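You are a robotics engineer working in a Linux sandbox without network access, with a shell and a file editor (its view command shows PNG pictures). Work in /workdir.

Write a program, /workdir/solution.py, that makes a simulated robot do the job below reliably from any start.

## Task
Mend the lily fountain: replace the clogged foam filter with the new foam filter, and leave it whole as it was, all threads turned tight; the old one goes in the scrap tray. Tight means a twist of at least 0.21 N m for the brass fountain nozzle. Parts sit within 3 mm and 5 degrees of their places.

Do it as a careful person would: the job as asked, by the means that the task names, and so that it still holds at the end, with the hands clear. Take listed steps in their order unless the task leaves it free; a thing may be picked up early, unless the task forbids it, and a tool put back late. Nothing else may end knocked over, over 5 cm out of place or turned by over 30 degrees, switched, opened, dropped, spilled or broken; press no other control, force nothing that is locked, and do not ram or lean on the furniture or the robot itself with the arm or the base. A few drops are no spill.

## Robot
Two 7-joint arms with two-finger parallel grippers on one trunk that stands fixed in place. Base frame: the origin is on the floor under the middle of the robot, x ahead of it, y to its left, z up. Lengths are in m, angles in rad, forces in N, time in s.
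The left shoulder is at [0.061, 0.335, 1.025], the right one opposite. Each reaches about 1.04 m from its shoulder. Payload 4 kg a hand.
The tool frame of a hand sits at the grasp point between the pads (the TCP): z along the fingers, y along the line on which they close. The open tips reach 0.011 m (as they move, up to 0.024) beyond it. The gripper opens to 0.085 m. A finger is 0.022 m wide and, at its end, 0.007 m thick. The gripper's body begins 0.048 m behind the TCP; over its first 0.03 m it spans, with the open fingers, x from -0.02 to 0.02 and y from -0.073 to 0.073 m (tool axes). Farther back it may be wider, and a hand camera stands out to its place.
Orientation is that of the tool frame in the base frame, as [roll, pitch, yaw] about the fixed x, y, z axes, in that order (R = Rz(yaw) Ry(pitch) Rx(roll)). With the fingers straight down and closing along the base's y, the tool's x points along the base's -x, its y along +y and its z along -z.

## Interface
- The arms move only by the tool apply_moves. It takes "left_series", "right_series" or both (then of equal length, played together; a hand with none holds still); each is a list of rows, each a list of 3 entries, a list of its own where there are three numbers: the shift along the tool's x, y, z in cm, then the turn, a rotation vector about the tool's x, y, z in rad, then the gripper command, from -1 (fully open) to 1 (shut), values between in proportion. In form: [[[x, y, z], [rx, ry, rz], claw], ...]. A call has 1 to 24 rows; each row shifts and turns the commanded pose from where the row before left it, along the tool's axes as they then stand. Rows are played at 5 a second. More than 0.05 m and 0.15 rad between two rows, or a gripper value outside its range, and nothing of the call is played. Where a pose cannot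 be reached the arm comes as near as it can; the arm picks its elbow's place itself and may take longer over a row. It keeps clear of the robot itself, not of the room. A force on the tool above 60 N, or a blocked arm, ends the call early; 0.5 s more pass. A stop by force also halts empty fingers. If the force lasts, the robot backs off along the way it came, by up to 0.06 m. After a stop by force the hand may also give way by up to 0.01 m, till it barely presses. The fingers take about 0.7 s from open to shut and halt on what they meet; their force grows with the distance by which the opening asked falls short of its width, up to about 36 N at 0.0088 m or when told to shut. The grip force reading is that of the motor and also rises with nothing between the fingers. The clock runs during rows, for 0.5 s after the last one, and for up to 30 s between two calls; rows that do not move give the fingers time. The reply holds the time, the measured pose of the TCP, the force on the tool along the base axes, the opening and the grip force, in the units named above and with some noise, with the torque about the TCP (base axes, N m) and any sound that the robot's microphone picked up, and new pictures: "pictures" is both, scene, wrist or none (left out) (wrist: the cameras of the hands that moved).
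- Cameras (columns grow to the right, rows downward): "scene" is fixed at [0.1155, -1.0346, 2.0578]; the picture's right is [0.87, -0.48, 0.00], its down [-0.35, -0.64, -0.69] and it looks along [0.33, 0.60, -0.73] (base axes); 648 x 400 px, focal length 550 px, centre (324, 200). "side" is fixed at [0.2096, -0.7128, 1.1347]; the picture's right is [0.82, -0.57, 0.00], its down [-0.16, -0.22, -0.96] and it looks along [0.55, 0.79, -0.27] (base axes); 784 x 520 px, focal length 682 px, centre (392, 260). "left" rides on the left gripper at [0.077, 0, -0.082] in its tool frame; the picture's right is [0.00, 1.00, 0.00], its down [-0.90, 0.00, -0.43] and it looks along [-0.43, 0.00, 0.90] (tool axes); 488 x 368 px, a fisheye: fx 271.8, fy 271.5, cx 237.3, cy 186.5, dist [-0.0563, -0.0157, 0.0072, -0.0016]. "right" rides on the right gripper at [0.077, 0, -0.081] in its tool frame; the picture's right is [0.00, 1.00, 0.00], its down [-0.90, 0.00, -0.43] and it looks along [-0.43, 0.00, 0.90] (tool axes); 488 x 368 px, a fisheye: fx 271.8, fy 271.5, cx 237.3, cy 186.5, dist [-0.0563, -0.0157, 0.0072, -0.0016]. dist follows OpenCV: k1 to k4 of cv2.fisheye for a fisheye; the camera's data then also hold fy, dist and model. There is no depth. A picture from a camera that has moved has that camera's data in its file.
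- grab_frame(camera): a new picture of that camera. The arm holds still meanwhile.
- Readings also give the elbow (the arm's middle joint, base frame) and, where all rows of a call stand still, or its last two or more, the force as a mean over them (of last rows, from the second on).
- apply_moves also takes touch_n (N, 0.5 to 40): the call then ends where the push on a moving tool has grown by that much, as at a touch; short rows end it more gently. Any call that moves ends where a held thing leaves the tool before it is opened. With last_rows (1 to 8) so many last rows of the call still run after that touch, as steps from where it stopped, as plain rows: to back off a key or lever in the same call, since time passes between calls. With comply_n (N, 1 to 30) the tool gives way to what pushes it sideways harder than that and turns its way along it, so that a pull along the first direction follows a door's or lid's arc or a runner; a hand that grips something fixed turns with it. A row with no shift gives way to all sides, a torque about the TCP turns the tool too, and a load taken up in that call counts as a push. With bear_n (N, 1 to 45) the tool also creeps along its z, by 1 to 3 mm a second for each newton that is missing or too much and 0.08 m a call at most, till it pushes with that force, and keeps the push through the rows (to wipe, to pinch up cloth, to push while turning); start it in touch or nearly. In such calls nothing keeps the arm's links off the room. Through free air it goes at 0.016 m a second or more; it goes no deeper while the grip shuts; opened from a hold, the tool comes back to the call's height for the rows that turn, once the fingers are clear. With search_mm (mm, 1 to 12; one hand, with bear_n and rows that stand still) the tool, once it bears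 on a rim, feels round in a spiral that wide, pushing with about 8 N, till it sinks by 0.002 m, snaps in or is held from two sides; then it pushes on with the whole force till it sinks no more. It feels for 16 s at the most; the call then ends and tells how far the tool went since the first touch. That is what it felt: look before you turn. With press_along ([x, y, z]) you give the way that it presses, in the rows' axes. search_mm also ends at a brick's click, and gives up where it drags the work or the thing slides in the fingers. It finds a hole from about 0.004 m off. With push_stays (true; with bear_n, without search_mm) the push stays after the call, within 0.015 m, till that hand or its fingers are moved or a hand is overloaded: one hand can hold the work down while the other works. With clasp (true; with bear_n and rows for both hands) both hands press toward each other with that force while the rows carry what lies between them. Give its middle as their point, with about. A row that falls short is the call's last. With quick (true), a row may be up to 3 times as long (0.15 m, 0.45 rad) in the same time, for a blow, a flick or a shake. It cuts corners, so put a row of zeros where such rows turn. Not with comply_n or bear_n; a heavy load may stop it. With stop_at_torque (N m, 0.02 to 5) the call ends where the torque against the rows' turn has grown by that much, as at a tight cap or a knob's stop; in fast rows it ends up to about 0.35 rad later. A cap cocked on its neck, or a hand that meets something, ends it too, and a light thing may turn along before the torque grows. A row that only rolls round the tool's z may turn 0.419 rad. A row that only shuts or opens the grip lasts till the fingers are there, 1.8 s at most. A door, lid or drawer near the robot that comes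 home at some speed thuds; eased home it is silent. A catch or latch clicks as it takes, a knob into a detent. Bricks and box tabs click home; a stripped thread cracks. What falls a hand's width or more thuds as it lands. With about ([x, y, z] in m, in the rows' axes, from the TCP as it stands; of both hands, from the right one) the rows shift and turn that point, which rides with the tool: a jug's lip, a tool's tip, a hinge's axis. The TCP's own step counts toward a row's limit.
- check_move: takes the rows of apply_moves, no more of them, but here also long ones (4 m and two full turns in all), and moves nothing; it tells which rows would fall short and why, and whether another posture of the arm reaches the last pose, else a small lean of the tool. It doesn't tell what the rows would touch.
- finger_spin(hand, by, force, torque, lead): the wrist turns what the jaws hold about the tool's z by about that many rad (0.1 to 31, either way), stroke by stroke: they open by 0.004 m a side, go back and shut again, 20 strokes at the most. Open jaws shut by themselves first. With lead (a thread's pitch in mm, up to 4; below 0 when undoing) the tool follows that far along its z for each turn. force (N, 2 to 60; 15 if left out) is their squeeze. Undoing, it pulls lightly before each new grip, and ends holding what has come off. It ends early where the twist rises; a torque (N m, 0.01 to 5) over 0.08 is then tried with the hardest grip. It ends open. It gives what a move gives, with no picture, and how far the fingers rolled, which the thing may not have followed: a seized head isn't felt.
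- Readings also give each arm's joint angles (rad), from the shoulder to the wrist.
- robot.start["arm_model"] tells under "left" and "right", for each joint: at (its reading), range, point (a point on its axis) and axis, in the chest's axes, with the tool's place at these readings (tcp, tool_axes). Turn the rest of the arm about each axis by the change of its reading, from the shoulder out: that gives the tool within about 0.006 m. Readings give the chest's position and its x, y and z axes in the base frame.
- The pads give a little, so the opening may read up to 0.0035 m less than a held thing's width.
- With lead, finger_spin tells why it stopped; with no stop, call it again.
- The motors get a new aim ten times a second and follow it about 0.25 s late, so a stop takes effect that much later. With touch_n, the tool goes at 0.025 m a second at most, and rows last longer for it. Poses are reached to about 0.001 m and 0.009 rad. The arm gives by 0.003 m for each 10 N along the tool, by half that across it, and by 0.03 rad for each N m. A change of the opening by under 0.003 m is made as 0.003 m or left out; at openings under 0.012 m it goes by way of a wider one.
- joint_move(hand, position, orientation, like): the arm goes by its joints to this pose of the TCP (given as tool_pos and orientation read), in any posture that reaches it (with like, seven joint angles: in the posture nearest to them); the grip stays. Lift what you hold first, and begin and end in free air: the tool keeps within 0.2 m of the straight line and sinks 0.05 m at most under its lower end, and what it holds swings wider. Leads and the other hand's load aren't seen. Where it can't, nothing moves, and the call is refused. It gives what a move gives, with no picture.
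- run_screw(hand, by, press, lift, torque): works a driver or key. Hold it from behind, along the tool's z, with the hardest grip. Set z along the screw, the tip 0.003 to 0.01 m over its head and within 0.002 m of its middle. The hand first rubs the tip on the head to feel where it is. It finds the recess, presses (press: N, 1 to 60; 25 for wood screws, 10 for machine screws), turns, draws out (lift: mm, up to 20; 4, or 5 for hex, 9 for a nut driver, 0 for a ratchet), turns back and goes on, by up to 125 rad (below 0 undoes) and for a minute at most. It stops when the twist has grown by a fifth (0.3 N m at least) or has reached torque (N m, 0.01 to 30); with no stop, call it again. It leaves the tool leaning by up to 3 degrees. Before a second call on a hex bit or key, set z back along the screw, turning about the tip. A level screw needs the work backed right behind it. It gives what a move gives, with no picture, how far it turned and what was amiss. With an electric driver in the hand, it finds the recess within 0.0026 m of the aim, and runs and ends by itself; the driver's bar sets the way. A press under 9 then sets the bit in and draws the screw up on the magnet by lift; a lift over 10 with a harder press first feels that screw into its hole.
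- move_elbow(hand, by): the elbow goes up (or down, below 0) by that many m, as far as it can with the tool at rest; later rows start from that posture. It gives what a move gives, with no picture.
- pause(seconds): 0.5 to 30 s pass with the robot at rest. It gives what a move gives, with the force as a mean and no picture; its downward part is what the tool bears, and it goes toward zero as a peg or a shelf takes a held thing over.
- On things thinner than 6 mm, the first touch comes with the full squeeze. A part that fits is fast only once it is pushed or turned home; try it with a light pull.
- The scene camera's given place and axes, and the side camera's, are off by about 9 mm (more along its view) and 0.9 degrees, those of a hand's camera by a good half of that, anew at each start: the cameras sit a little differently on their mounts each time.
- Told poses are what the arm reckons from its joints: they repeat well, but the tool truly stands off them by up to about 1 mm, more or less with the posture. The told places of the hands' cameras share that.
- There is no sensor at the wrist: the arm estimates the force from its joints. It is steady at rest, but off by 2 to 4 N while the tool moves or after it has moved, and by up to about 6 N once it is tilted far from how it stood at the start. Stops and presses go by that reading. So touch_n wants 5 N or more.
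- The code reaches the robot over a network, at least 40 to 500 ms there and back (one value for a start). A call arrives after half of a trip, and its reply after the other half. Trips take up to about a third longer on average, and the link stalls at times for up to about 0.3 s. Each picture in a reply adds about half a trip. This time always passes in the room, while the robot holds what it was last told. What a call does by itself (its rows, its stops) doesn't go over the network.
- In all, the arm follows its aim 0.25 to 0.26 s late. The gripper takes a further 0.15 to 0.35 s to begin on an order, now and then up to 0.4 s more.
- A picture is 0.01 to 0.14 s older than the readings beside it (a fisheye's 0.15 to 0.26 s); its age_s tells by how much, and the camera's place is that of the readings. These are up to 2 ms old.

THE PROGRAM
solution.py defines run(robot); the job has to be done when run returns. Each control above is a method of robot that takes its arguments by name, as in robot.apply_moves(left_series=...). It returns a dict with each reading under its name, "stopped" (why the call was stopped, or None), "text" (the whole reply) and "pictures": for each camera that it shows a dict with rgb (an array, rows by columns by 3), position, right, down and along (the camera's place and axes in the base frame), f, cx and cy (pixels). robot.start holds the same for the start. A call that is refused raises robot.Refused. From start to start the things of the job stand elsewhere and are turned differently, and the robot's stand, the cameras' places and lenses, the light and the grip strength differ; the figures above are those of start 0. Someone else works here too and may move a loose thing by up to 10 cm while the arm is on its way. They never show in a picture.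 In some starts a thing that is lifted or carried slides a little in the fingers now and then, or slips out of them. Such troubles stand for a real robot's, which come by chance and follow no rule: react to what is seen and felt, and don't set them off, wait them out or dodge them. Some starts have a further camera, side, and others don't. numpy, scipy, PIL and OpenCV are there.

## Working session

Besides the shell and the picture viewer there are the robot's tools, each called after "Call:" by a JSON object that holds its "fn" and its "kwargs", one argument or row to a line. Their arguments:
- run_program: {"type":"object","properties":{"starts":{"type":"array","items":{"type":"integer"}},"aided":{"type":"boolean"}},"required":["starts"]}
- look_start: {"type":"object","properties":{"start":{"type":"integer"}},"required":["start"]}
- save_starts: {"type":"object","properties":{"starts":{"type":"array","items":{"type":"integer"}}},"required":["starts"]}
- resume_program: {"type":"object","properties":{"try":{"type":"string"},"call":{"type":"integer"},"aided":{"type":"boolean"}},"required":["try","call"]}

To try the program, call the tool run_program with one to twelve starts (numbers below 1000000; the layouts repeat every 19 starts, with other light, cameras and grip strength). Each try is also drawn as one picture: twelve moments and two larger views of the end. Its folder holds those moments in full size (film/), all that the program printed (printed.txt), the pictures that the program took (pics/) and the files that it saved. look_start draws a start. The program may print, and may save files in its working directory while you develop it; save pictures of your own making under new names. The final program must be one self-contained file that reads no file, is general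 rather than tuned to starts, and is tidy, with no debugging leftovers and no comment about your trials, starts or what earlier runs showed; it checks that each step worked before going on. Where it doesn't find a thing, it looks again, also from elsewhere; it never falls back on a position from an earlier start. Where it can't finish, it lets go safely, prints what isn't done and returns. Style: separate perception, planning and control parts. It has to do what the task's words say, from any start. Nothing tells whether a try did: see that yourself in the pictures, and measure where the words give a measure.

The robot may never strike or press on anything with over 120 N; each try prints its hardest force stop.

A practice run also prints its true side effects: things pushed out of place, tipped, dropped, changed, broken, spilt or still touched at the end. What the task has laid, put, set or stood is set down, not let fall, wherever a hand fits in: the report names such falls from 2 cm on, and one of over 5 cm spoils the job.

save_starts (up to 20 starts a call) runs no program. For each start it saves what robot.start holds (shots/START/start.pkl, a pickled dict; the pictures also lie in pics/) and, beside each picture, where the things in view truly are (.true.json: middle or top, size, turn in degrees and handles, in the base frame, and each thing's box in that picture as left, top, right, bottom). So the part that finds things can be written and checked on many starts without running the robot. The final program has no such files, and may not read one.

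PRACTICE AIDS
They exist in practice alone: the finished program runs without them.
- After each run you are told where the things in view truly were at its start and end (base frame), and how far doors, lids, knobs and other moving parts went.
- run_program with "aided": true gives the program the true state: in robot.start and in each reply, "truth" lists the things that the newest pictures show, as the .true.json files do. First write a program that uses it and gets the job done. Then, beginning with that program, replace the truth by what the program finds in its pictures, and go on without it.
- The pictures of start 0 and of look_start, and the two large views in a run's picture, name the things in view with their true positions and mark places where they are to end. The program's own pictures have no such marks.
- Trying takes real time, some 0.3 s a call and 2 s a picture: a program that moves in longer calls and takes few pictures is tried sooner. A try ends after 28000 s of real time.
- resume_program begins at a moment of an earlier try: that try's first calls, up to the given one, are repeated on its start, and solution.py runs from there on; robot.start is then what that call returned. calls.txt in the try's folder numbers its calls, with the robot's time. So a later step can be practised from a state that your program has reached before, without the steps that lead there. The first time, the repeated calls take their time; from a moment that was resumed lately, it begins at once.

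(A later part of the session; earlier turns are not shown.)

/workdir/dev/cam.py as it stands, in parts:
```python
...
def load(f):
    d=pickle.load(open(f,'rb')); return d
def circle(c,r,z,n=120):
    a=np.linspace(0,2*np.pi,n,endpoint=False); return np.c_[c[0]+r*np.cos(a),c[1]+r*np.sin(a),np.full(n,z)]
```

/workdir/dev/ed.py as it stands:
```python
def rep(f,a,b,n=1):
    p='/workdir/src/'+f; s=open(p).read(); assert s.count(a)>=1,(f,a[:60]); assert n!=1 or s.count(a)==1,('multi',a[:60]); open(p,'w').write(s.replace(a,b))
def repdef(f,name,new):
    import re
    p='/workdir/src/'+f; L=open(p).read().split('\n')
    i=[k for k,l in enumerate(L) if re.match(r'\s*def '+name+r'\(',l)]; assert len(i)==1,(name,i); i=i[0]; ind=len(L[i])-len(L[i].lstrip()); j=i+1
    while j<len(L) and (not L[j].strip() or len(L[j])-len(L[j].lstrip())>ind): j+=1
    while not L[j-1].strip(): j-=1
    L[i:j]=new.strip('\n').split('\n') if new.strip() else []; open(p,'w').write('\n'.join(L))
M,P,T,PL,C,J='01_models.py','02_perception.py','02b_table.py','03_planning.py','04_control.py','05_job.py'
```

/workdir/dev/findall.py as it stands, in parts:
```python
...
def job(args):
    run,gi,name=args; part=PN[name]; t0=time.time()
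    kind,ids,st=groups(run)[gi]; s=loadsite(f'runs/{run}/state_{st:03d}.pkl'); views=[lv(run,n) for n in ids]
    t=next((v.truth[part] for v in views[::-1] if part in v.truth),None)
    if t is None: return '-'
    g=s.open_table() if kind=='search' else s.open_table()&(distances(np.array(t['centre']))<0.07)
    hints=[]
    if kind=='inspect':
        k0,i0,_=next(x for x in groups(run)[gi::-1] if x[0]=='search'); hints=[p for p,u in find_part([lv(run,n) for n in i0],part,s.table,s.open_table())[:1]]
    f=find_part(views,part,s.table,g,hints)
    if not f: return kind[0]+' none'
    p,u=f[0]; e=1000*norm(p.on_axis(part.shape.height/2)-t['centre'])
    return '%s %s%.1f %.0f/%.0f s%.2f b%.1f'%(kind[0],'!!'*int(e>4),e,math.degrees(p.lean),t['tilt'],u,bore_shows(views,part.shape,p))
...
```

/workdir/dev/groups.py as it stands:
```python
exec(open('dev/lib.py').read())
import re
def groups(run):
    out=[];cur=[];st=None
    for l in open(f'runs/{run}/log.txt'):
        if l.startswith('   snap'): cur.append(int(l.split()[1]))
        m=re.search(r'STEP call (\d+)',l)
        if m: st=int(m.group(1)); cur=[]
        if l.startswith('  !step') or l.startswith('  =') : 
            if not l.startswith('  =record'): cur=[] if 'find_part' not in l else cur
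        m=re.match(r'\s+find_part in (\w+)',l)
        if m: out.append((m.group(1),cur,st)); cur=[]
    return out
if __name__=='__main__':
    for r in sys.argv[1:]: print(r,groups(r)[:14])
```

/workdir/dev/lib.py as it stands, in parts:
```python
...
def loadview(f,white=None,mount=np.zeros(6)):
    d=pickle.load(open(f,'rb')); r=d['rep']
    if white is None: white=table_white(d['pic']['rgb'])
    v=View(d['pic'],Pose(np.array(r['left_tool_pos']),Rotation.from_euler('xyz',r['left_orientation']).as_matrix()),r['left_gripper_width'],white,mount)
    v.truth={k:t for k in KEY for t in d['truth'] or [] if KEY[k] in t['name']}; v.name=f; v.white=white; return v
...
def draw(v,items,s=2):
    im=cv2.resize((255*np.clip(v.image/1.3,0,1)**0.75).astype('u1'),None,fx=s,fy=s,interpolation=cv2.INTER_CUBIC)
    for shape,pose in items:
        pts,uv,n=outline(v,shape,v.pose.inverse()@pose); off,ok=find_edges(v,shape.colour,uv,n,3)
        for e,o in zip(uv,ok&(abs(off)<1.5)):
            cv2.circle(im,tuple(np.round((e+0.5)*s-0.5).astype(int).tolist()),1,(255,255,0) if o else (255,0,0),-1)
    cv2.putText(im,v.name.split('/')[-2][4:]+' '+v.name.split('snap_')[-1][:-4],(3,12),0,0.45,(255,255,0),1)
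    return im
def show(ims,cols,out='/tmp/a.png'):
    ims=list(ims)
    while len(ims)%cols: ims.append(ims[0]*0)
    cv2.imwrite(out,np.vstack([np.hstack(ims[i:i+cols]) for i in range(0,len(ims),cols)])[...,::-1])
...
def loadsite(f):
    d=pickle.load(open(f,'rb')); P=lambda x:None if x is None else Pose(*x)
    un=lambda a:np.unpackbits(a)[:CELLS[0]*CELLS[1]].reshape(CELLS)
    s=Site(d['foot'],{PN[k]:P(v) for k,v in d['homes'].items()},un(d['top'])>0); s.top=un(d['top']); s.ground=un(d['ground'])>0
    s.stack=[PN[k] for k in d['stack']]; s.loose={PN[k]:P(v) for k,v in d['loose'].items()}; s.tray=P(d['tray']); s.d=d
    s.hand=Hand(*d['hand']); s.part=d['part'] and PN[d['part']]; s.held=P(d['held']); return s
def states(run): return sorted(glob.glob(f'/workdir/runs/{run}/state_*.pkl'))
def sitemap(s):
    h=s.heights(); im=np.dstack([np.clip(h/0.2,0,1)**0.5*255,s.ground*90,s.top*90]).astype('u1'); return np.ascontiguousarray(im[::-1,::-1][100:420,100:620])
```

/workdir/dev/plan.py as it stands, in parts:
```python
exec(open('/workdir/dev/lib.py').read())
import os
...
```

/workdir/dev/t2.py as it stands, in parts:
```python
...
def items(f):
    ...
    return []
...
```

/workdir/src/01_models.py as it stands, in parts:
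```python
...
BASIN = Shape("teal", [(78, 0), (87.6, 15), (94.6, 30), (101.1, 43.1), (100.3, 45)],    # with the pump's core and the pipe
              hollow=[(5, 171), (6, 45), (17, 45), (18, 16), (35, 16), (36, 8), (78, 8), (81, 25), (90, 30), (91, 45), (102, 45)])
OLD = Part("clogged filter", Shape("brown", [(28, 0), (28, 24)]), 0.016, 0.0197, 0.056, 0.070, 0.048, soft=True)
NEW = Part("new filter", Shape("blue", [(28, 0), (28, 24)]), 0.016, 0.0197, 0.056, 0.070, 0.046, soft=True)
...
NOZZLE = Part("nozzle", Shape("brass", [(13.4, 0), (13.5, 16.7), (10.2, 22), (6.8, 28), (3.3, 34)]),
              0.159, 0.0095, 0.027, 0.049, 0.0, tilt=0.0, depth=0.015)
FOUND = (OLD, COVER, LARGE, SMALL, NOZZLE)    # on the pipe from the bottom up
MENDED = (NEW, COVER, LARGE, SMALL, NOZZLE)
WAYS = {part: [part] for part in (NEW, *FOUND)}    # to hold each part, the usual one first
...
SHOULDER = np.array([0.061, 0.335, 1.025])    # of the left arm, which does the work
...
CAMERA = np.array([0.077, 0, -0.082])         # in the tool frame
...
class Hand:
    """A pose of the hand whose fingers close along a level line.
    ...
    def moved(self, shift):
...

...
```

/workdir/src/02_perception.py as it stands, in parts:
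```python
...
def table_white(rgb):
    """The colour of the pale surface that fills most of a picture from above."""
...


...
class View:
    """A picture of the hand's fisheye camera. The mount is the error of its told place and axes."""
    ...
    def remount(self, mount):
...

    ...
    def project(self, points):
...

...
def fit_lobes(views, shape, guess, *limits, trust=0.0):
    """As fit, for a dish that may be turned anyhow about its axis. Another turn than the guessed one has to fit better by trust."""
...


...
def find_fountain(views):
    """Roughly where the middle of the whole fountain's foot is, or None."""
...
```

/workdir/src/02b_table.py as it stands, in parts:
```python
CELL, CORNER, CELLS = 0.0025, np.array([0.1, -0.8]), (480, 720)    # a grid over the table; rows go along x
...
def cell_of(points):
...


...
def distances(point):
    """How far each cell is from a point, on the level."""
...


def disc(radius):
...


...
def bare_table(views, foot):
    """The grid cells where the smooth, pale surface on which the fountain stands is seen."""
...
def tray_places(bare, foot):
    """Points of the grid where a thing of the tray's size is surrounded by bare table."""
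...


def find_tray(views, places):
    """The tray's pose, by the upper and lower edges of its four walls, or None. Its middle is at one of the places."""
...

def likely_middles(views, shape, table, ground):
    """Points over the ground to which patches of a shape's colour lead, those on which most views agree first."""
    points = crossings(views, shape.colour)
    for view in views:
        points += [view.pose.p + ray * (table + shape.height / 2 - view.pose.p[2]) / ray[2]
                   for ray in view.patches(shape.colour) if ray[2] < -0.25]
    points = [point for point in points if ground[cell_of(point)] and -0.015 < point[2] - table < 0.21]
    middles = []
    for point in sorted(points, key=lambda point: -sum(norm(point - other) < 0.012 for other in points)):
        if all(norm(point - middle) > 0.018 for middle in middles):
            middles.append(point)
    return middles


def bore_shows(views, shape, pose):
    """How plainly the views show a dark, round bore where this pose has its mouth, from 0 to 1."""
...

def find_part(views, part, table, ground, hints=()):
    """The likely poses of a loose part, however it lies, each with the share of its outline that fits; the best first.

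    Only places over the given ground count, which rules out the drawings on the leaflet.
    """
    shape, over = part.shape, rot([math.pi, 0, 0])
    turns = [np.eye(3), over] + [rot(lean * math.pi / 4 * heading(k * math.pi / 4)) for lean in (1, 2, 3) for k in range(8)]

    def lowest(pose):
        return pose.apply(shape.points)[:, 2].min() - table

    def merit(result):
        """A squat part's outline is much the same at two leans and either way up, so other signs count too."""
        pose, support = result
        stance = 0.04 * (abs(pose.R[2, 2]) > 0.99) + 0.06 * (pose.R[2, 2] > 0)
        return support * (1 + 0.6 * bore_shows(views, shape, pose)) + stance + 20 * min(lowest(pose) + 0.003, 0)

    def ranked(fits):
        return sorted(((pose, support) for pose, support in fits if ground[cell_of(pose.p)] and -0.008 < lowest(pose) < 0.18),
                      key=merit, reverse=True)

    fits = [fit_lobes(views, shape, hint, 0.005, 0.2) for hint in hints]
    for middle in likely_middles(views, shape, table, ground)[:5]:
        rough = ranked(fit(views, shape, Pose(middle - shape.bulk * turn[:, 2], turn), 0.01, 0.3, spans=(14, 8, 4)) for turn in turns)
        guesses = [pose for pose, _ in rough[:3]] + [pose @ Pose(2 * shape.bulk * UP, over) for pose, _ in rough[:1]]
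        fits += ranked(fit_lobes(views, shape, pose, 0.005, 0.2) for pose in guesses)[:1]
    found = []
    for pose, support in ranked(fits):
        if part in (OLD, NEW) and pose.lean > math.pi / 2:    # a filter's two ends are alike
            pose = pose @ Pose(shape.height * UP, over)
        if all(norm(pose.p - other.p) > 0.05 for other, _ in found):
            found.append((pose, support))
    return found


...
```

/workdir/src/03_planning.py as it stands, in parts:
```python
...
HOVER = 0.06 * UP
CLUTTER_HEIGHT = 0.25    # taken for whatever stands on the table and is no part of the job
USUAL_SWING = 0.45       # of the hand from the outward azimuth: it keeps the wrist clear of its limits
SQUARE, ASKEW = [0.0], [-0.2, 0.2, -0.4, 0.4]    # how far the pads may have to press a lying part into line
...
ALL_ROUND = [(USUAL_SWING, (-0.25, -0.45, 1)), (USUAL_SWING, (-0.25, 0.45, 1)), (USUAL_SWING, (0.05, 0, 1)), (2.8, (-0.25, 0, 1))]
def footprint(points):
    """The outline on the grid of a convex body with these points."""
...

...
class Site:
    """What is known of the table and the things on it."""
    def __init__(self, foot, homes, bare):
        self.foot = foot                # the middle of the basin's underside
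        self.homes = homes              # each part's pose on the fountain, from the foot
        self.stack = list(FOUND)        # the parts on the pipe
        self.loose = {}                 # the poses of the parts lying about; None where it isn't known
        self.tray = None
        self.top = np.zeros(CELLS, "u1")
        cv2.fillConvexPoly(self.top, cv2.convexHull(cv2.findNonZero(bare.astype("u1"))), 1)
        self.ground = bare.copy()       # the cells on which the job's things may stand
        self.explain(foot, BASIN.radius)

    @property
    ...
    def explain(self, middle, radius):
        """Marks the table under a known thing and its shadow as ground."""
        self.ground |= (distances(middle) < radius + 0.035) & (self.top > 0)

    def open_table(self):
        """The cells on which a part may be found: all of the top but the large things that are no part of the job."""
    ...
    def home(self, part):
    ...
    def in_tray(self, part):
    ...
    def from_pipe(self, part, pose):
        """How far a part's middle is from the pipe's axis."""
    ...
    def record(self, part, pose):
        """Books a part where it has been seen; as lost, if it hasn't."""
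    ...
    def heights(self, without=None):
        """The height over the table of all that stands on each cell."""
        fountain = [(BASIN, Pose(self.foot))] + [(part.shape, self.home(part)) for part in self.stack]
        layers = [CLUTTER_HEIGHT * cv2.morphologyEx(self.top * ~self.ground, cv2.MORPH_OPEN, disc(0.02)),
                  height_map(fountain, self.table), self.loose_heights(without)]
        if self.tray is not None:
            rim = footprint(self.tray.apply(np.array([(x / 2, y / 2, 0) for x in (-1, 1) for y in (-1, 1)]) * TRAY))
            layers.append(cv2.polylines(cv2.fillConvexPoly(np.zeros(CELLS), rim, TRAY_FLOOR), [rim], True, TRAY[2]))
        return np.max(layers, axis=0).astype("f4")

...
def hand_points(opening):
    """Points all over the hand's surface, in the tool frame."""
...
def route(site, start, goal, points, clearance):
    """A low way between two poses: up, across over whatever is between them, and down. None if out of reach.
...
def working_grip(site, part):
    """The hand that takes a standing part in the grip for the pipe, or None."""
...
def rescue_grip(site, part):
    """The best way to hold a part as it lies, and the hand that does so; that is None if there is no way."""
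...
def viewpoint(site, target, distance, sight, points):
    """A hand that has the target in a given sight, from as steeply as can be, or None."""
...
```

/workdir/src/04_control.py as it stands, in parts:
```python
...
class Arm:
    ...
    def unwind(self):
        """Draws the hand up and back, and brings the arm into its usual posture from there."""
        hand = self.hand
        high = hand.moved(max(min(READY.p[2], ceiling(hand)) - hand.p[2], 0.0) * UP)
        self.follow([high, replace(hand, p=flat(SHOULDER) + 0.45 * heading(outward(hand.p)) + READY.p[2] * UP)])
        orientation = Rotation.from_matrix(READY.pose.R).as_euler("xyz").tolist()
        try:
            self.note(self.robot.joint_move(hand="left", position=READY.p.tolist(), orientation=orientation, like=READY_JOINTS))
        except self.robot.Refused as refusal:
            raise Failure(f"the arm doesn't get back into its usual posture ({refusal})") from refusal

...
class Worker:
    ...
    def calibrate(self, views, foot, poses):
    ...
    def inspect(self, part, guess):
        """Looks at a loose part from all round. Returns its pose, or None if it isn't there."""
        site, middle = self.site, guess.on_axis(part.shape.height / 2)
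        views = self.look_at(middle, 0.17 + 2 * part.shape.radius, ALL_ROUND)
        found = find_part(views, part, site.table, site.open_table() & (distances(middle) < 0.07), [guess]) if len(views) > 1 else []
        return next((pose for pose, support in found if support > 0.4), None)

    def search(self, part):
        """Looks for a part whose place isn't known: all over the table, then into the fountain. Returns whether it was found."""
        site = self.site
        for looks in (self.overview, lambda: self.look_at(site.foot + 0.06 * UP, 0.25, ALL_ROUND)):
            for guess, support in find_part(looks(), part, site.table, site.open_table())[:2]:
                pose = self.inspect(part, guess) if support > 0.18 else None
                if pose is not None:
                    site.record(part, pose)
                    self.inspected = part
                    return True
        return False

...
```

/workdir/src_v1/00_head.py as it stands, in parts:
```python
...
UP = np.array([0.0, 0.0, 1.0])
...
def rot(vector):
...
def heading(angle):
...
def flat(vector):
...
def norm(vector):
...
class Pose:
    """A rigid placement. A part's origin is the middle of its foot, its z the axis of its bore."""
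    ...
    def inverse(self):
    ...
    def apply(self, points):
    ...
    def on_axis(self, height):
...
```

```bash
cd /workdir; grep -h -A2 'close_on>grip' runs/019*/log.txt runs/022*/log.txt runs/020*/log.txt | grep '^#' | sed 's/ q \[.*//' | awk '/close_on/{w=$(NF-1);f=$NF;getline; if (w>0.04&&w<0.055) print w,f,"->",$3,$(NF-1),$NF}' | sort -k2 -n | awk 'NR<=14 || NR%6==0'; n=$(grep -n '!step' runs/022_start314/log.txt | head -1 | cut -d: -f1); sed -n "$((n-45)),$((n-26))p;$((n+33)),$((n+50))p" runs/022_start314/log.txt | grep -v snap | sed 's/ q \[.*//; s/  */ /g' | cut -c1-170
```

```text
0.0456 0.1 -> let_go>grip 0.0655 0.1
0.0491 2.2 -> pick_up>shift 0.0491 2.4
0.0471 2.8 -> pick_up>shift 0.0471 2.8
0.0475 3.0 -> pick_up>shift 0.0475 3.1
0.0472 3.1 -> pick_up>shift 0.0472 2.7
0.0473 3.2 -> pick_up>shift 0.0473 2.9
0.0473 3.3 -> pick_up>shift 0.0467 2.5
0.0473 3.3 -> pick_up>shift 0.0473 3.3
0.0467 3.5 -> pick_up>shift 0.0467 2.7
0.0475 3.5 -> pick_up>shift 0.0539 9.2
0.0477 3.5 -> pick_up>shift 0.0471 2.9
0.0475 3.6 -> pick_up>shift 0.0475 3.7
0.0475 3.7 -> pick_up>shift 0.0551 1.6
0.0467 3.8 -> pick_up>shift 0.0467 3.1
0.0471 4.0 -> pick_up>shift 0.0471 3.7
0.0476 4.5 -> pick_up>shift 0.0479 4.7
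 =record clogged filter [ 542.8 -105.2 743.5] err [-0.2 -0.2 -0.5] lean 0/0
#167 322s travel>follow 8 [0.5489, -0.1061, 0.923] F [-0.1, -0.1, 0.0] w 0.0653 0.2
 =locate_tray [ 542.5 -110. 739.4] [-2.5 -4. -4.6]
 =step STEP call 169 hold None stack [] loose {'new f': [662.0, 345.0, 740.0], 'nozzl': [739.0, 300.0, 739.0], 'small': [558.0, 319.0, 739.0], 'large': [700.0, -39.0, 739
#170 326s pick_up>grip 1 [0.548, -0.1067, 0.9228] F [-0.5, 0.7, 0.5] w 0.0701 0.0
#171 331s travel>follow 24 [0.6578, 0.3248, 0.8297] F [0.7, -1.2, -1.2] w 0.0701 0.1
#172 332s travel>follow 1 [0.663, 0.3446, 0.8264] F [-0.9, -0.3, 0.1] w 0.0701 0.1
 =record new filter [663.4 345. 739.4] err [-0.6 0. -0.6] lean 0/0
 =still_there new filter True err [-0.6 0. -0.6] lean 0/0
#175 336s creep>follow 2 12 [0.6631, 0.3448, 0.7966] F [-0.4, 0.2, 0.3] w 0.0701 0.0
#176 338s lower>shift 8 7 [0.6632, 0.3454, 0.7669] F [0.3, 0.2, 0.0] w 0.0701 0.0
 =record new filter [664. 345.3 739.6] err [-0. 0.3 -0.4] lean 0/0
 =still_there new filter True err [-0. 0.3 -0.6] lean 0/0
#179 341s close_on>grip 1 [0.6638, 0.3454, 0.7683] F [-0.1, 0.5, 1.5] w 0.0473 4.2
#180 342s pick_up>shift 2 [0.6633, 0.345, 0.7824] F [0.0, 1.2, -1.6] w 0.0473 3.8
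 fit in near: sup 1.00 d [ 0.9 -0. -0.8]
#234 429s pick_up>grip 1 [0.6121, 0.4207, 0.8909] F [0.7, 0.0, -0.9] w 0.0703 0.2
#235 435s travel>follow 24 [0.6154, 0.4186, 0.8342] F [-0.9, 1.3, 0.7] w 0.0703 0.0
#236 437s travel>follow 4 [0.6163, 0.4174, 0.8236] F [-1.9, 0.5, -0.5] w 0.0703 0.1
 =record new filter [621.4 419.7 739.2] err [-0.6 -0.3 -0.8] lean 0/0
 =still_there new filter True err [-0.6 -0.3 -0.6] lean 0/0
#239 440s creep>follow 2 12 [0.6165, 0.418, 0.7945] F [-0.6, -0.7, -0.1] w 0.0703 0.0
#240 443s lower>shift 8 7 [0.6168, 0.4175, 0.7646] F [-0.3, 0.8, 1.2] w 0.0703 0.0
 =record new filter [621.4 419.6 739.6] err [-0.6 -0.4 -0.4] lean 0/0
 =still_there new filter True err [-0.6 -0.4 -0.6] lean 0/0
#243 446s close_on>grip 1 [0.6165, 0.4176, 0.7654] F [-0.7, 0.7, 1.4] w 0.046 5.4
#244 447s pick_up>shift 2 [0.6163, 0.4179, 0.7801] F [-1.2, -1.0, -1.6] w 0.046 4.8
 fit in near: sup 1.00 d [ 2.1 0.2 -0.4]
 =check_load new filter held [13.8 -0. 22.6] tilt 0.75 err [-0.8 -0.5 -0.7] lean 0/0
 =step STEP call 246 hold new filter stack [] loose {'nozzl': [739.0, 300.0, 739.0], 'small': [558.0, 319.0, 739.0], 'large': [700.0, -39.0, 739.0], 'pump ': [578.0, 20.0
#247 453s travel>follow 19 [0.6485, 0.1687, 0.9406] F [-1.0, 0.8, 0.3] w 0.046 5.1
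```

```bash
cd /workdir; export OMP_NUM_THREADS=1; cat > dev/plain.py <<'E'
# views of a plain run, rebuilt from its pics/
exec(open('/workdir/dev/lib.py').read())
import json
from PIL import Image
_l,_,_r=np.linalg.svd(np.array([[0,1,0],[-0.9,0,-0.43],[-0.43,0,0.9]]).T); CAM=Pose(CAMERA,_l@_r)
def pfiles(run): return [f for f in sorted(glob.glob(f'/workdir/runs/{run}/pics/*_left.png'),key=lambda f:int(f.split('/')[-1].split('_')[0]))][1:]
def pview(f,white=None,mount=np.zeros(6),opening=0.085):
    d=json.load(open(f[:-3]+'json')); d['rgb']=np.array(Image.open(f).convert('RGB'))
    l,_,r=np.linalg.svd(np.array([d['right'],d['down'],d['along']]).T); tool=Pose(np.array(d['position']),l@r)@CAM.inverse()
    if white is None: white=table_white(d['rgb'])
    v=View(d,tool,opening,white,mount); v.white=white; v.name=f.replace('pics/','snap_'); return v
def psite(run):
    F=pfiles(run); w=pview(F[0]).white; V=[pview(f,w) for f in F[:6]]; foot=find_fountain(V[:3]); mount=np.zeros(6)
    poses={p:fit_lobes(V[:3],p.shape,Pose(foot+p.seat*UP),0.005)[0] for p in FOUND[2:]}
    for vs in (V[:3],V[:3],V,V):
        mount,foot,poses,sup=calibrate(vs,mount,foot,poses)
        for v in V: v.remount(mount)
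    bare=bare_table(V[:3],foot); s=Site(foot,{p:Pose(p.seat*UP) for p in (NEW,*FOUND)},bare)
    s.tray=find_tray(V[:3],tray_places(bare,foot)); s.explain(s.tray.p,0.082)
    return s,w,mount,F
E
cat > /tmp/v.py <<'E'
exec(open('dev/plain.py').read())
s,w,m,F=psite('021_start314')
t=np.array([0.81,0.246,0.757])
print(len(F),'open at nozzle',s.open_table()[cell_of(t)],'ground',s.ground[cell_of(t)])
print('along x: ground',[int(s.ground[cell_of(np.array([x,0.246]))]) for x in np.arange(0.75,0.92,0.01)]); print('open',[int(s.open_table()[cell_of(np.array([x,0.246]))]) for x in np.arange(0.75,0.92,0.01)])
V=[pview(f,w,m,0.049) for f in F[59:71]]
im=sitemap(s); o=s.open_table()[::-1,::-1][100:420,100:620]; im[o,2]=200
mp=np.zeros((368,488,3),'u1'); mp[:320]=im[:,:488]
show([draw(v,[(NOZZLE.shape,Pose(t-0.017*UP))],1) for v in V[:11]]+[mp],4)
E
python3 /tmp/v.py
```

```text
265 open at nozzle False ground True
along x: ground [1, 1, 1, 1, 1, 1, 1, 0, 0, 0, 0, 0, 0, 0, 0, 0, 0, 0]
open [1, 1, 1, 0, 0, 0, 0, 0, 0, 0, 0, 0, 0, 0, 0, 0, 0, 0]
```

View /tmp/a.png

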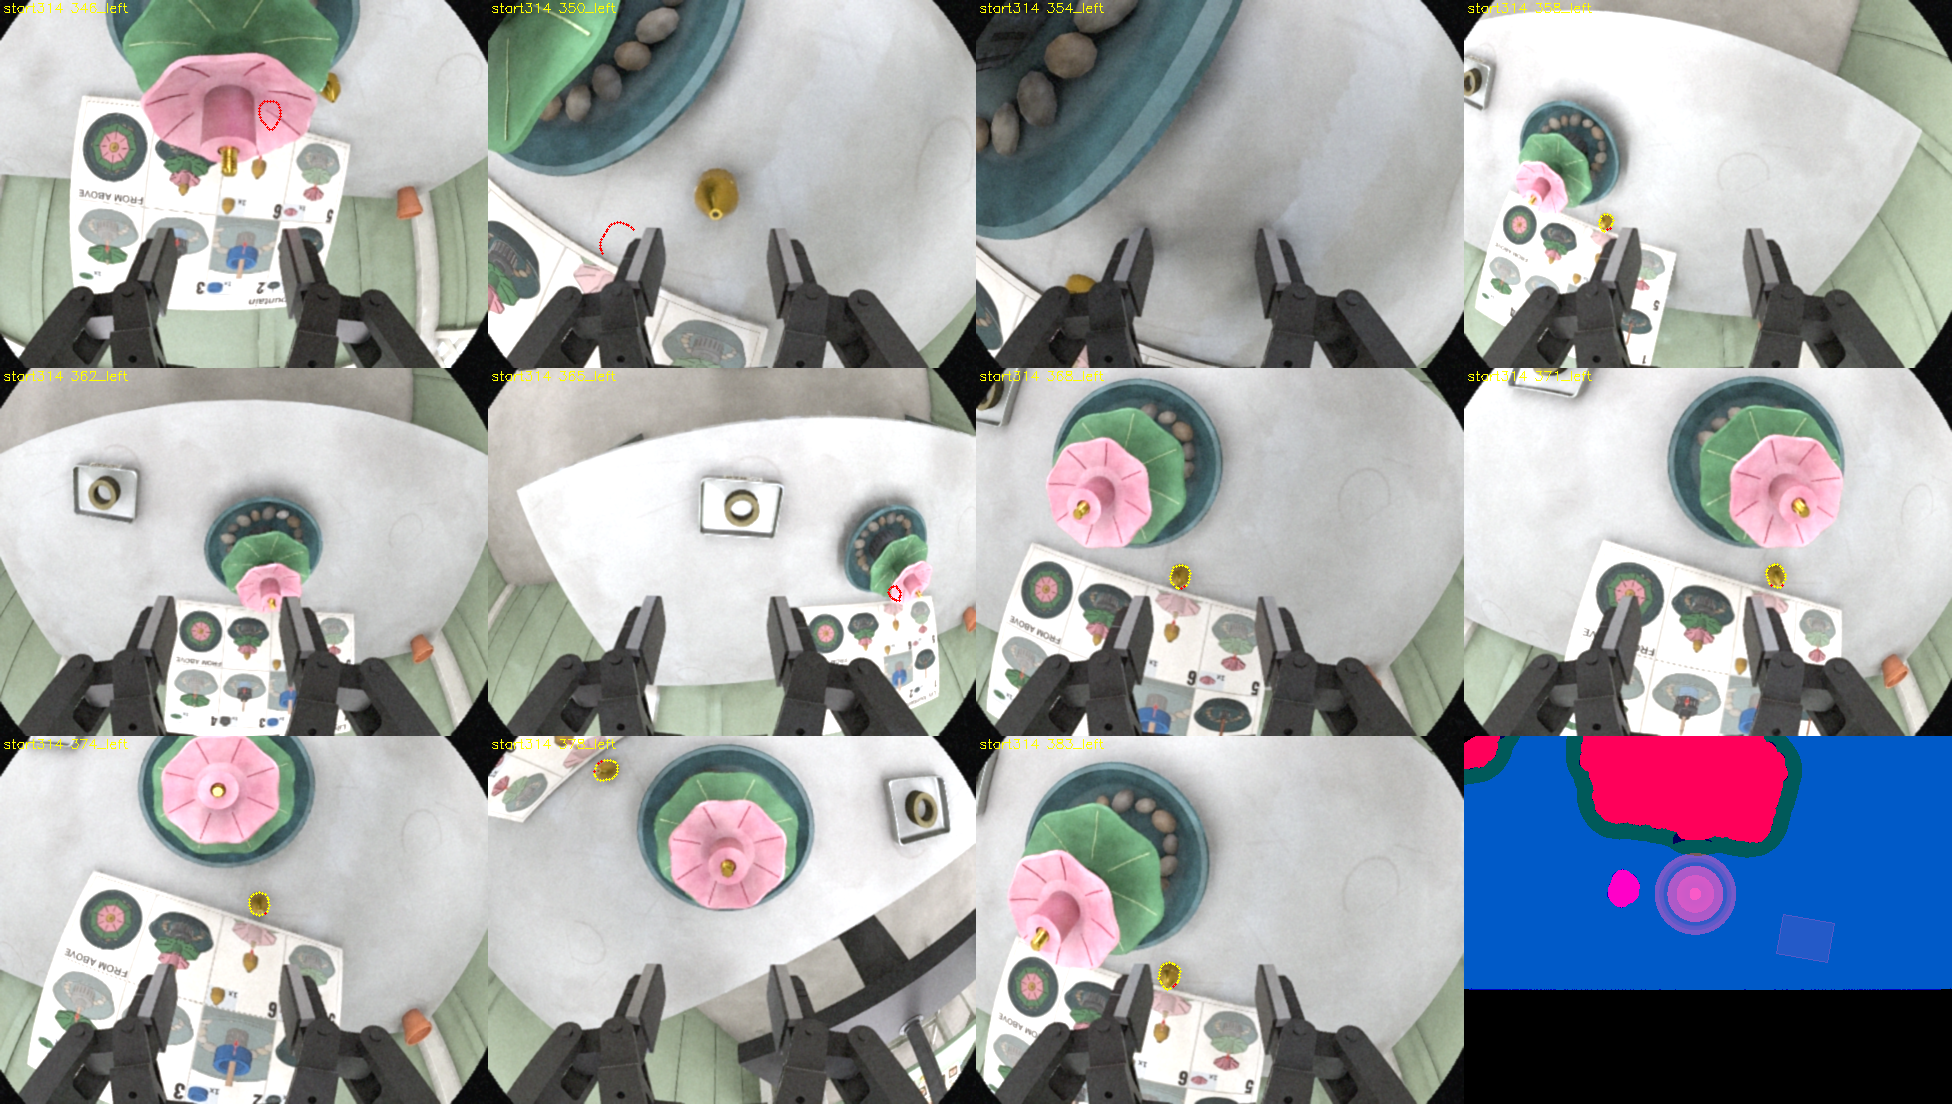

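```bash
cd /workdir; export OMP_NUM_THREADS=1; python3 - <<'E'
import json,glob,collections
seen={}
names=collections.Counter()
for f in sorted(glob.glob('shots/*/pics/*.true.json')+glob.glob('shots/*/*.true.json')):
    d=json.load(open(f)); L=d if isinstance(d,list) else d.get('things',d)
    k=int(f.split('/')[1])%19
    for t in L:
        names[t['name']]+=1
        if 'leaflet' in t['name']: seen[k]={a:b for a,b in t.items() if a not in('name','box','box_px')}
print(names)
for k in sorted(seen): print(k,seen[k])
E
ls dev; ls shots | wc -l
```

```text
Counter({'fountain basin': 236, 'new foam filter': 236, 'pump cover': 236, 'large lily dish': 236, 'small lily dish': 236, 'brass fountain nozzle': 236, 'scrap': 236, 'scrap tray': 192, 'lily fountain leaflet': 24})
5 {'centre': [0.878, 0.058, 0.873], 'size': [0.42, 0.193, 0.265], 'yaw': -85.0, 'tilt': 0, 'foot_top_z': [0.74, 1.005]}
14 {'centre': [0.861, 0.125, 0.873], 'size': [0.42, 0.193, 0.265], 'yaw': -85.0, 'tilt': 0, 'foot_top_z': [0.74, 1.005]}
16 {'centre': [0.75, 0.031, 0.873], 'size': [0.42, 0.193, 0.265], 'yaw': -89.0, 'tilt': 0, 'foot_top_z': [0.74, 1.005]}
17 {'centre': [0.864, 0.304, 0.873], 'size': [0.42, 0.193, 0.265], 'yaw': -106.0, 'tilt': 0, 'foot_top_z': [0.74, 1.005]}
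aided1.py
arm0.py
base.py
cal0.npy
cal0.py
cal1.pkl
cal2.pkl
cal3.pkl
cam.py
colstat.py
core.py
cov.py
drops.json
drops_old.json
e1.py
e2.py
e3.py
e4.py
e5.py
e6.py
e7.py
e8.py
ed.py
ev.sh
findall.py
glare.py
groups.py
inhand.py
lib.py
mont.py
plain.py
plan.py
prof.pkl
prof.py
reach.py
rect.py
sheet.py
still.py
t1.py
t2.py
t3.py
t4.py
t5.py
t6.py
t7.py
top.py
wrap.py
59
```

```bash
cd /workdir; export OMP_NUM_THREADS=1; cat > dev/phantom.py <<'E'
# false finds near the leaflet in the overviews, with the band next to it allowed
exec(open('dev/groups.py').read().split("if __name__")[0])
import os
def job(run):
    st=states(run)
    if not st: return run,[]
    s=loadsite(st[0]); d=s.d; V=[loadview(glob.glob(f'runs/{run}/snap_{n:03d}*')[0],d['white'],d['mount']) for n in (1,2,3)]
    large=cv2.morphologyEx((~s.ground).astype('u1'),cv2.MORPH_OPEN,disc(0.06))*cv2.erode(s.top,disc(0.015))
    g=(s.top>0)&(large==0); dist=cv2.distanceTransform(1-large,cv2.DIST_L2,5)*CELL; out=[]
    for p in WAYS:
        for pose,u in find_part(V,p,s.table,g):
            if u>0.18 and dist[cell_of(pose.p)]<0.045: out.append('%s s%.2f d%.0f low%.0f pipe%.0f'%(p.name[:3],u,1000*dist[cell_of(pose.p)],1000*(pose.apply(p.shape.points)[:,2].min()-s.table),1000*s.from_pipe(p,pose)))
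    return run,out
if __name__=='__main__':
    from multiprocessing import Pool
    runs=[r for r in sorted(os.listdir('runs')) if r[:3] in sys.argv[1:]]
    with Pool(2) as P_:
        for r,o in P_.imap(job,runs): print(r[1:3]+r[9:],*o,sep=' | ',flush=True)
E
time timeout 570 python3 dev/phantom.py 015 019 | cut -c1-220
```

```text
15101 | sma s0.26 d20 low-4 pipe116 | sma s0.26 d2 low-5 pipe155
15103
15104 | sma s0.23 d33 low-0 pipe153
15106 | sma s0.18 d40 low93 pipe277
15108 | noz s0.20 d16 low10 pipe131
15109
15110 | pum s0.41 d2 low81 pipe182 | lar s0.20 d36 low62 pipe157
15111 | pum s0.19 d37 low-2 pipe467
15113
1596
1597 | sma s0.31 d16 low-3 pipe121 | sma s0.39 d7 low-3 pipe145
1599 | noz s0.20 d31 low7 pipe131
19300
19301 | pum s0.24 d22 low7 pipe480
19302 | pum s0.39 d15 low91 pipe118 | lar s0.30 d22 low56 pipe130 | lar s0.29 d18 low43 pipe145 | noz s0.20 d22 low9 pipe113
19303 | lar s0.22 d40 low105 pipe177
19304
19305 | noz s0.28 d39 low15 pipe254
19306 | sma s0.38 d8 low-2 pipe140 | sma s0.24 d18 low-5 pipe119 | sma s0.22 d19 low-4 pipe177
19307 | sma s0.31 d28 low-5 pipe111
19308
19309 | sma s0.25 d35 low92 pipe194
19310 | sma s0.33 d24 low-3 pipe112 | sma s0.22 d3 low-4 pipe425
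19311
real	2m4.029s
user	3m59.196s
sys	0m0.241s
```

```bash
cd /workdir; export OMP_NUM_THREADS=1; cat > /tmp/v.py <<'E'
exec(open('dev/lib.py').read())
ims=[]
for run,c,yaw in (('019_start301',(0.75,0.031),-89),('019_start309',(0.878,0.058),-85)):
    s=loadsite(states(run)[0]); d=s.d; B=Pose(np.r_[c,0.74],rot(math.radians(yaw)*UP))
    for n in (1,3):
        v=loadview(glob.glob(f'runs/{run}/snap_{n:03d}*')[0],d['white'],d['mount']); im=draw(v,[],1)
        C=[(-.21,-.0965,0),(.21,-.0965,0),(.21,.0965,.265),(-.21,.0965,.265)]
        for a,b in zip(C,C[1:]+C[:1]):
            for uv in v.project(B.apply(np.linspace(a,b,30))): cv2.circle(im,tuple(np.round(uv).astype(int).tolist()),1,(255,0,0),-1)
        ims.append(im)
    m=np.dstack([np.clip(s.heights()/0.2,0,1)**0.5*255,s.ground*90,s.top*90]).astype('u1')
    cv2.polylines(m,[footprint(B.apply(np.array(C)))],True,(255,255,255)); mp=np.zeros((368,488,3),'u1'); mp[:]=m[::-1,::-1][60:428,116:604]; ims.append(mp)
show(ims,3)
E
python3 /tmp/v.py
```

```text
(no output)
```

View /tmp/a.png

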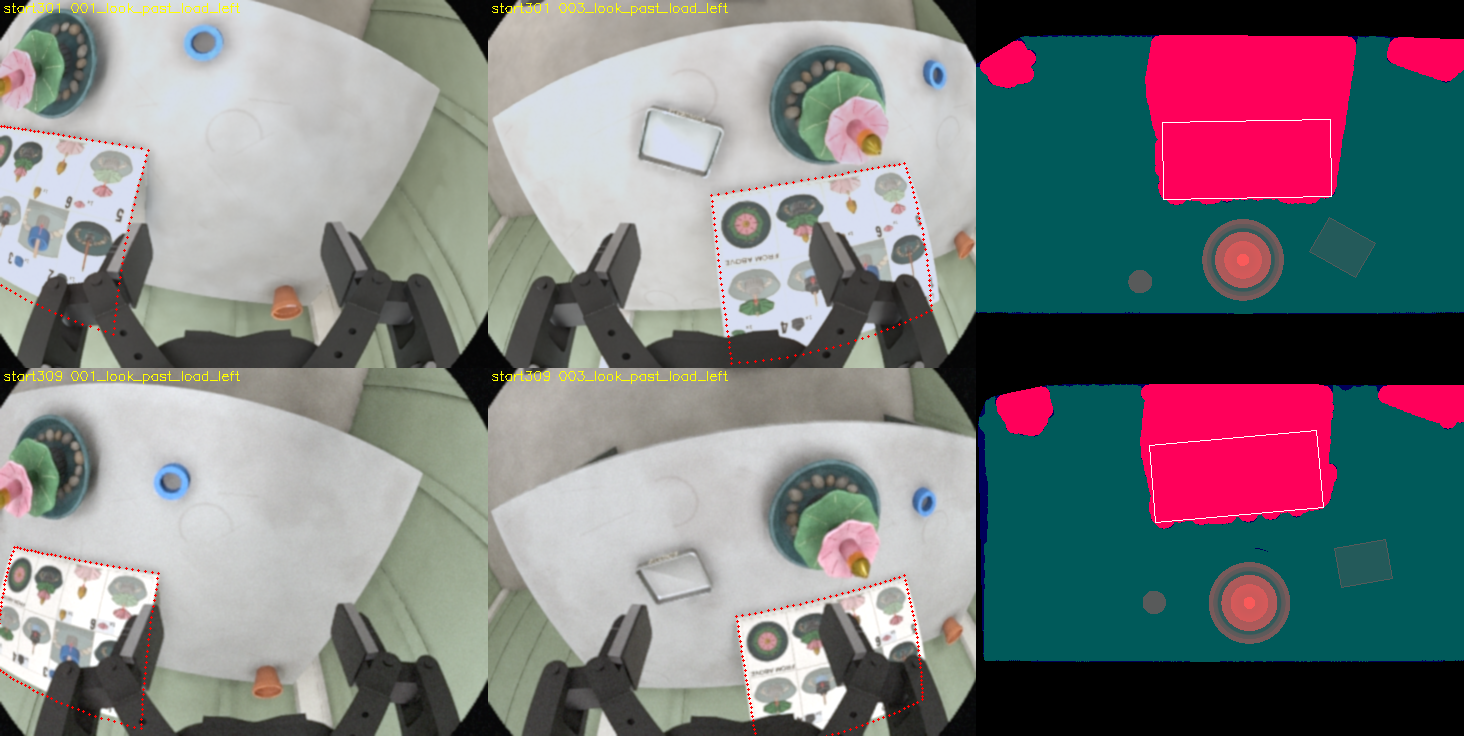

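```bash
cd /workdir; export OMP_NUM_THREADS=1; cat dev/ed.py; cp -r src /tmp/src_021; python3 - <<'E'
exec(open('dev/ed.py').read())
rep(PL,'''CLUTTER_HEIGHT = 0.25    # taken for whatever stands on the table and is no part of the job
''','''CLUTTER_HEIGHT = 0.27    # taken for whatever stands on the table and is no part of the job
LEAFLET_SLOPE = 1.7      # the leaflet, the one large thing of that kind, leans back from the robot no more steeply than this
SHADOW = 0.035           # how far round a thing the table doesn't look bare
''')
rep(PL,'''        self.ground = bare.copy()       # the cells on which the job's things may stand
        self.explain(foot, BASIN.radius)
''','''        self.ground = bare | (distances(foot) < BASIN.radius + SHADOW) & (self.top > 0)    # where the job's things may stand
        self.leaflet = cv2.morphologyEx((~self.ground).astype("u1"), cv2.MORPH_OPEN, disc(0.07)) * cv2.erode(self.top, disc(0.015))
        self.by_leaflet = cv2.dilate(self.leaflet, disc(0.04)) > 0
        behind = cv2.dilate(np.cumsum(self.leaflet, axis=0) * CELL, np.ones((1, len(disc(0.07))), "u1"))
        self.clutter = np.minimum(np.where(self.by_leaflet, 0.005 + LEAFLET_SLOPE * behind, np.inf), CLUTTER_HEIGHT)
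''')
rep(PL,'''        self.ground |= (distances(middle) < radius + 0.035) & (self.top > 0)
''','''        self.ground |= (distances(middle) < radius + SHADOW * (self.leaflet == 0)) & (self.top > 0)
''')
repdef(PL,'open_table','''    def credit(self, near=None):
        """How far a find is to be believed on each cell: the leaflet's drawings look like the parts."""
        credit = self.top * (self.ground | (self.leaflet == 0)) * np.where(self.by_leaflet, 0.7, 1.0)
        return credit if near is None else credit * (distances(near) < 0.07)
''')
rep(PL,'''[CLUTTER_HEIGHT * cv2.morphologyEx(''','''[self.clutter * cv2.morphologyEx(''')
rep(T,'''def likely_middles(views, shape, table, ground):
    """Points over the ground to which''','''def likely_middles(views, shape, table, credit):
    """Believable points to which''')
rep(T,'if ground[cell_of(point)] and','if credit[cell_of(point)] and')
rep(T,'def find_part(views, part, table, ground, hints=()):','def find_part(views, part, table, credit, hints=()):')
rep(T,'''    Only places over the given ground count, which rules out the drawings on the leaflet.
''','''    That share is scaled by the credit of the part's cell.
''')
rep(T,'''        return support * (1 + 0.6 * bore_shows(views, shape, pose)) + stance''','''        return support * credit[cell_of(pose.p)] * (1 + 0.6 * bore_shows(views, shape, pose)) + stance''')
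rep(T,'if ground[cell_of(pose.p)] and','if credit[cell_of(pose.p)] and')
rep(T,'likely_middles(views, shape, table, ground)[:5]','likely_middles(views, shape, table, credit)[:5]')
rep(T,'found.append((pose, support))','found.append((pose, support * credit[cell_of(pose.p)]))')
rep(C,'site.open_table() & (distances(middle) < 0.07)','site.credit(middle)')
rep(C,'site.open_table())[:2]','site.credit())[:2]')
rep(J,'site.open_table())','site.credit())')
rep('dev/lib.py',"un(d['top'])>0); s.top","un(d['ground'])>0); s.top")
rep('dev/findall.py',"s.open_table() if kind=='search' else s.open_table()&(distances(np.array(t['centre']))<0.07)","s.credit(None if kind=='search' else np.array(t['centre']))")
rep('dev/findall.py',"s.open_table())","s.credit())")
E
grep -n open_table src/*.py; cat > dev/moves.py <<'E'
# random moves of the part that is due next: can it be seen and gripped?
exec(open('dev/lib.py').read())
import os
def job(run):
    rng=np.random.default_rng(int(run.split('start')[1])); out=[]; done=set()
    for f in states(run):
        s=loadsite(f)
        if s.part or not s.in_tray(OLD) or len(s.stack)>=5: continue
        part=MENDED[len(s.stack)]
        if part in done or s.loose.get(part) is None: continue
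        done.add(part); home=s.loose[part]; s.ground[distances(home.p)<0.1]|=(s.leaflet==0)[distances(home.p)<0.1]&(s.top>0)[distances(home.p)<0.1]&~s.by_leaflet[distances(home.p)<0.1]
        free=((s.heights(part)==0)&(s.top>0)).astype('u1'); room=cv2.distanceTransform(free,cv2.DIST_L2,5)*CELL; g0=s.ground.copy(); n=0
        for _ in range(200):
            p=home.moved(rng.uniform(0.04,0.1)*heading(rng.uniform(0,7)))
            if room[cell_of(p.p)]<part.shape.radius-0.003: continue
            s.ground=g0.copy(); s.record(part,p); t0=time.time()
            nv=sum(viewpoint(s,p.on_axis(0.02),0.17+2*part.shape.radius,x,hand_points(0.05)) is not None for x in ALL_ROUND)
            h=working_grip(s,part); k='work'
            if h is None: h=rescue_grip(s,part)[1]; k='rescue' if h else 'NONE'
            if h is not None and not route(s,READY0,h.moved(HOVER),hand_points(part.opening),0.025): k='NOROUTE'
            if nv<2: k+='+NOVIEW'
            if not s.credit()[cell_of(p.p)]: k+='+NOCREDIT'
            out.append((run,f,part.name,k,p.p,room[cell_of(p.p)]-part.shape.radius,time.time()-t0)); n+=1
            if n>=int(sys.argv[1]): break
    return out
READY0=Hand(np.array([0.46,0.12,1.09]),0.0,0.1)
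if __name__=='__main__':
    from multiprocessing import Pool
    import collections
    runs=[r for r in sorted(os.listdir('runs')) if r[:3] in sys.argv[2:] or r in sys.argv[2:]]
    with Pool(2) as P_: R=sum(P_.map(job,runs,1),[])
    pickle.dump(R,open('/tmp/moves.pkl','wb'))
    for k,n in sorted(collections.Counter((r[2],r[3]) for r in R).items()): print(k,n)
    for r in [r for r in R if 'NO' in r[3]][:25]: print(r[0],r[2],r[3],(r[4]*1000).round(),'room %.0f reach %.0f t %.0f'%(1000*r[5],1000*norm(flat(r[4]-SHOULDER)),r[6]))
E
time timeout 570 python3 dev/moves.py 12 019
```

```text
def rep(f,a,b,n=1):
    p='/workdir/src/'+f; s=open(p).read(); assert s.count(a)>=1,(f,a[:60]); assert n!=1 or s.count(a)==1,('multi',a[:60]); open(p,'w').write(s.replace(a,b))
def repdef(f,name,new):
    import re
    p='/workdir/src/'+f; L=open(p).read().split('\n')
    i=[k for k,l in enumerate(L) if re.match(r'\s*def '+name+r'\(',l)]; assert len(i)==1,(name,i); i=i[0]; ind=len(L[i])-len(L[i].lstrip()); j=i+1
    while j<len(L) and (not L[j].strip() or len(L[j])-len(L[j].lstrip())>ind): j+=1
    while not L[j-1].strip(): j-=1
    L[i:j]=new.strip('\n').split('\n') if new.strip() else []; open(p,'w').write('\n'.join(L))
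M,P,T,PL,C,J='01_models.py','02_perception.py','02b_table.py','03_planning.py','04_control.py','05_job.py'
('large dish', 'work') 144
('new filter', 'rescue') 47
('new filter', 'work') 97
('nozzle', 'NONE') 12
('nozzle', 'rescue') 26
('nozzle', 'work') 106
('pump cover', 'rescue+NOVIEW') 2
('pump cover', 'work') 142
('small dish', 'rescue') 7
('small dish', 'work') 137
019_start300 nozzle NONE [721. 144. 740.] room 30 reach 687 t 1
019_start300 nozzle NONE [679. 177. 740.] room -1 reach 637 t 1
019_start300 nozzle NONE [638. 228. 740.] room -1 reach 587 t 1
019_start301 pump cover rescue+NOVIEW [730. 323. 740.] room 27 reach 669 t 0
019_start301 pump cover rescue+NOVIEW [740. 332. 740.] room 37 reach 679 t 0
019_start304 nozzle NONE [723.  34. 740.] room 3 reach 727 t 1
019_start305 nozzle NONE [602.   2. 739.] room 2 reach 635 t 1
019_start305 nozzle NONE [540.  95. 739.] room -1 reach 535 t 1
019_start306 nozzle NONE [771. 253. 740.] room -1 reach 714 t 0
019_start306 nozzle NONE [706. 257. 740.] room -0 reach 650 t 1
019_start308 nozzle NONE [712.  30. 740.] room 22 reach 719 t 1
019_start308 nozzle NONE [703.  59. 740.] room 21 reach 699 t 1
019_start308 nozzle NONE [735.  46. 740.] room 16 reach 733 t 1
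019_start311 nozzle NONE [494.  89. 739.] room -1 reach 498 t 1Traceback (most recent call last):
  File "<stdin>", line 39, in <module>
  File "<string>", line 2, in rep
FileNotFoundError: [Errno 2] No such file or directory: '/workdir/src/dev/lib.py'

real	1m14.553s
user	2m8.834s
sys	0m17.167s
```

```bash
cd /workdir; export OMP_NUM_THREADS=1; python3 - <<'E'
exec(open('dev/ed.py').read())
rep('../dev/lib.py',"un(d['top'])>0); s.top","un(d['ground'])>0); s.top")
rep('../dev/findall.py',"s.open_table() if kind=='search' else s.open_table()&(distances(np.array(t['centre']))<0.07)","s.credit(None if kind=='search' else np.array(t['centre']))")
rep('../dev/findall.py',"s.open_table())","s.credit())")
rep('../dev/moves.py',"'room %.0f reach %.0f t %.0f'%(1000*r[5],1000*norm(flat(r[4]-SHOULDER)),r[6])","'room %.0f reach %.0f pipe %.0f'%(1000*r[5],1000*norm(flat(r[4]-SHOULDER)),1000*r[6])")
rep('../dev/moves.py',"time.time()-t0))","s.from_pipe(part,p)))")
E
time timeout 570 python3 dev/moves.py 24 019
```

```text
('large dish', 'work') 288
('new filter', 'rescue') 87
('new filter', 'work') 201
('nozzle', 'NONE') 11
('nozzle', 'rescue') 60
('nozzle', 'work') 217
('pump cover', 'rescue') 1
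('pump cover', 'work') 287
('small dish', 'rescue') 14
('small dish', 'work') 274
019_start300 nozzle NONE [670. 191. 740.] room -3 reach 626 pipe 113
019_start302 nozzle NONE [465. 131. 740.] room 1 reach 453 pipe 115
019_start302 nozzle NONE [462. 148. 740.] room -1 reach 443 pipe 114
019_start302 nozzle NONE [477. -15. 740.] room -3 reach 543 pipe 203
019_start304 nozzle NONE [678.  72. 740.] room -0 reach 671 pipe 115
019_start305 nozzle NONE [592.  53. 739.] room -0 reach 601 pipe 115
019_start306 nozzle NONE [796. 259. 740.] room 13 reach 739 pipe 130
019_start308 nozzle NONE [767.  89. 740.] room -1 reach 747 pipe 206
019_start309 nozzle NONE [597. 132. 740.] room -1 reach 574 pipe 112
019_start311 nozzle NONE [537.  58. 739.] room -1 reach 551 pipe 113
019_start311 nozzle NONE [484. 101. 739.] room -3 reach 484 pipe 114
real	2m21.036s
user	3m55.643s
sys	0m40.408s
```

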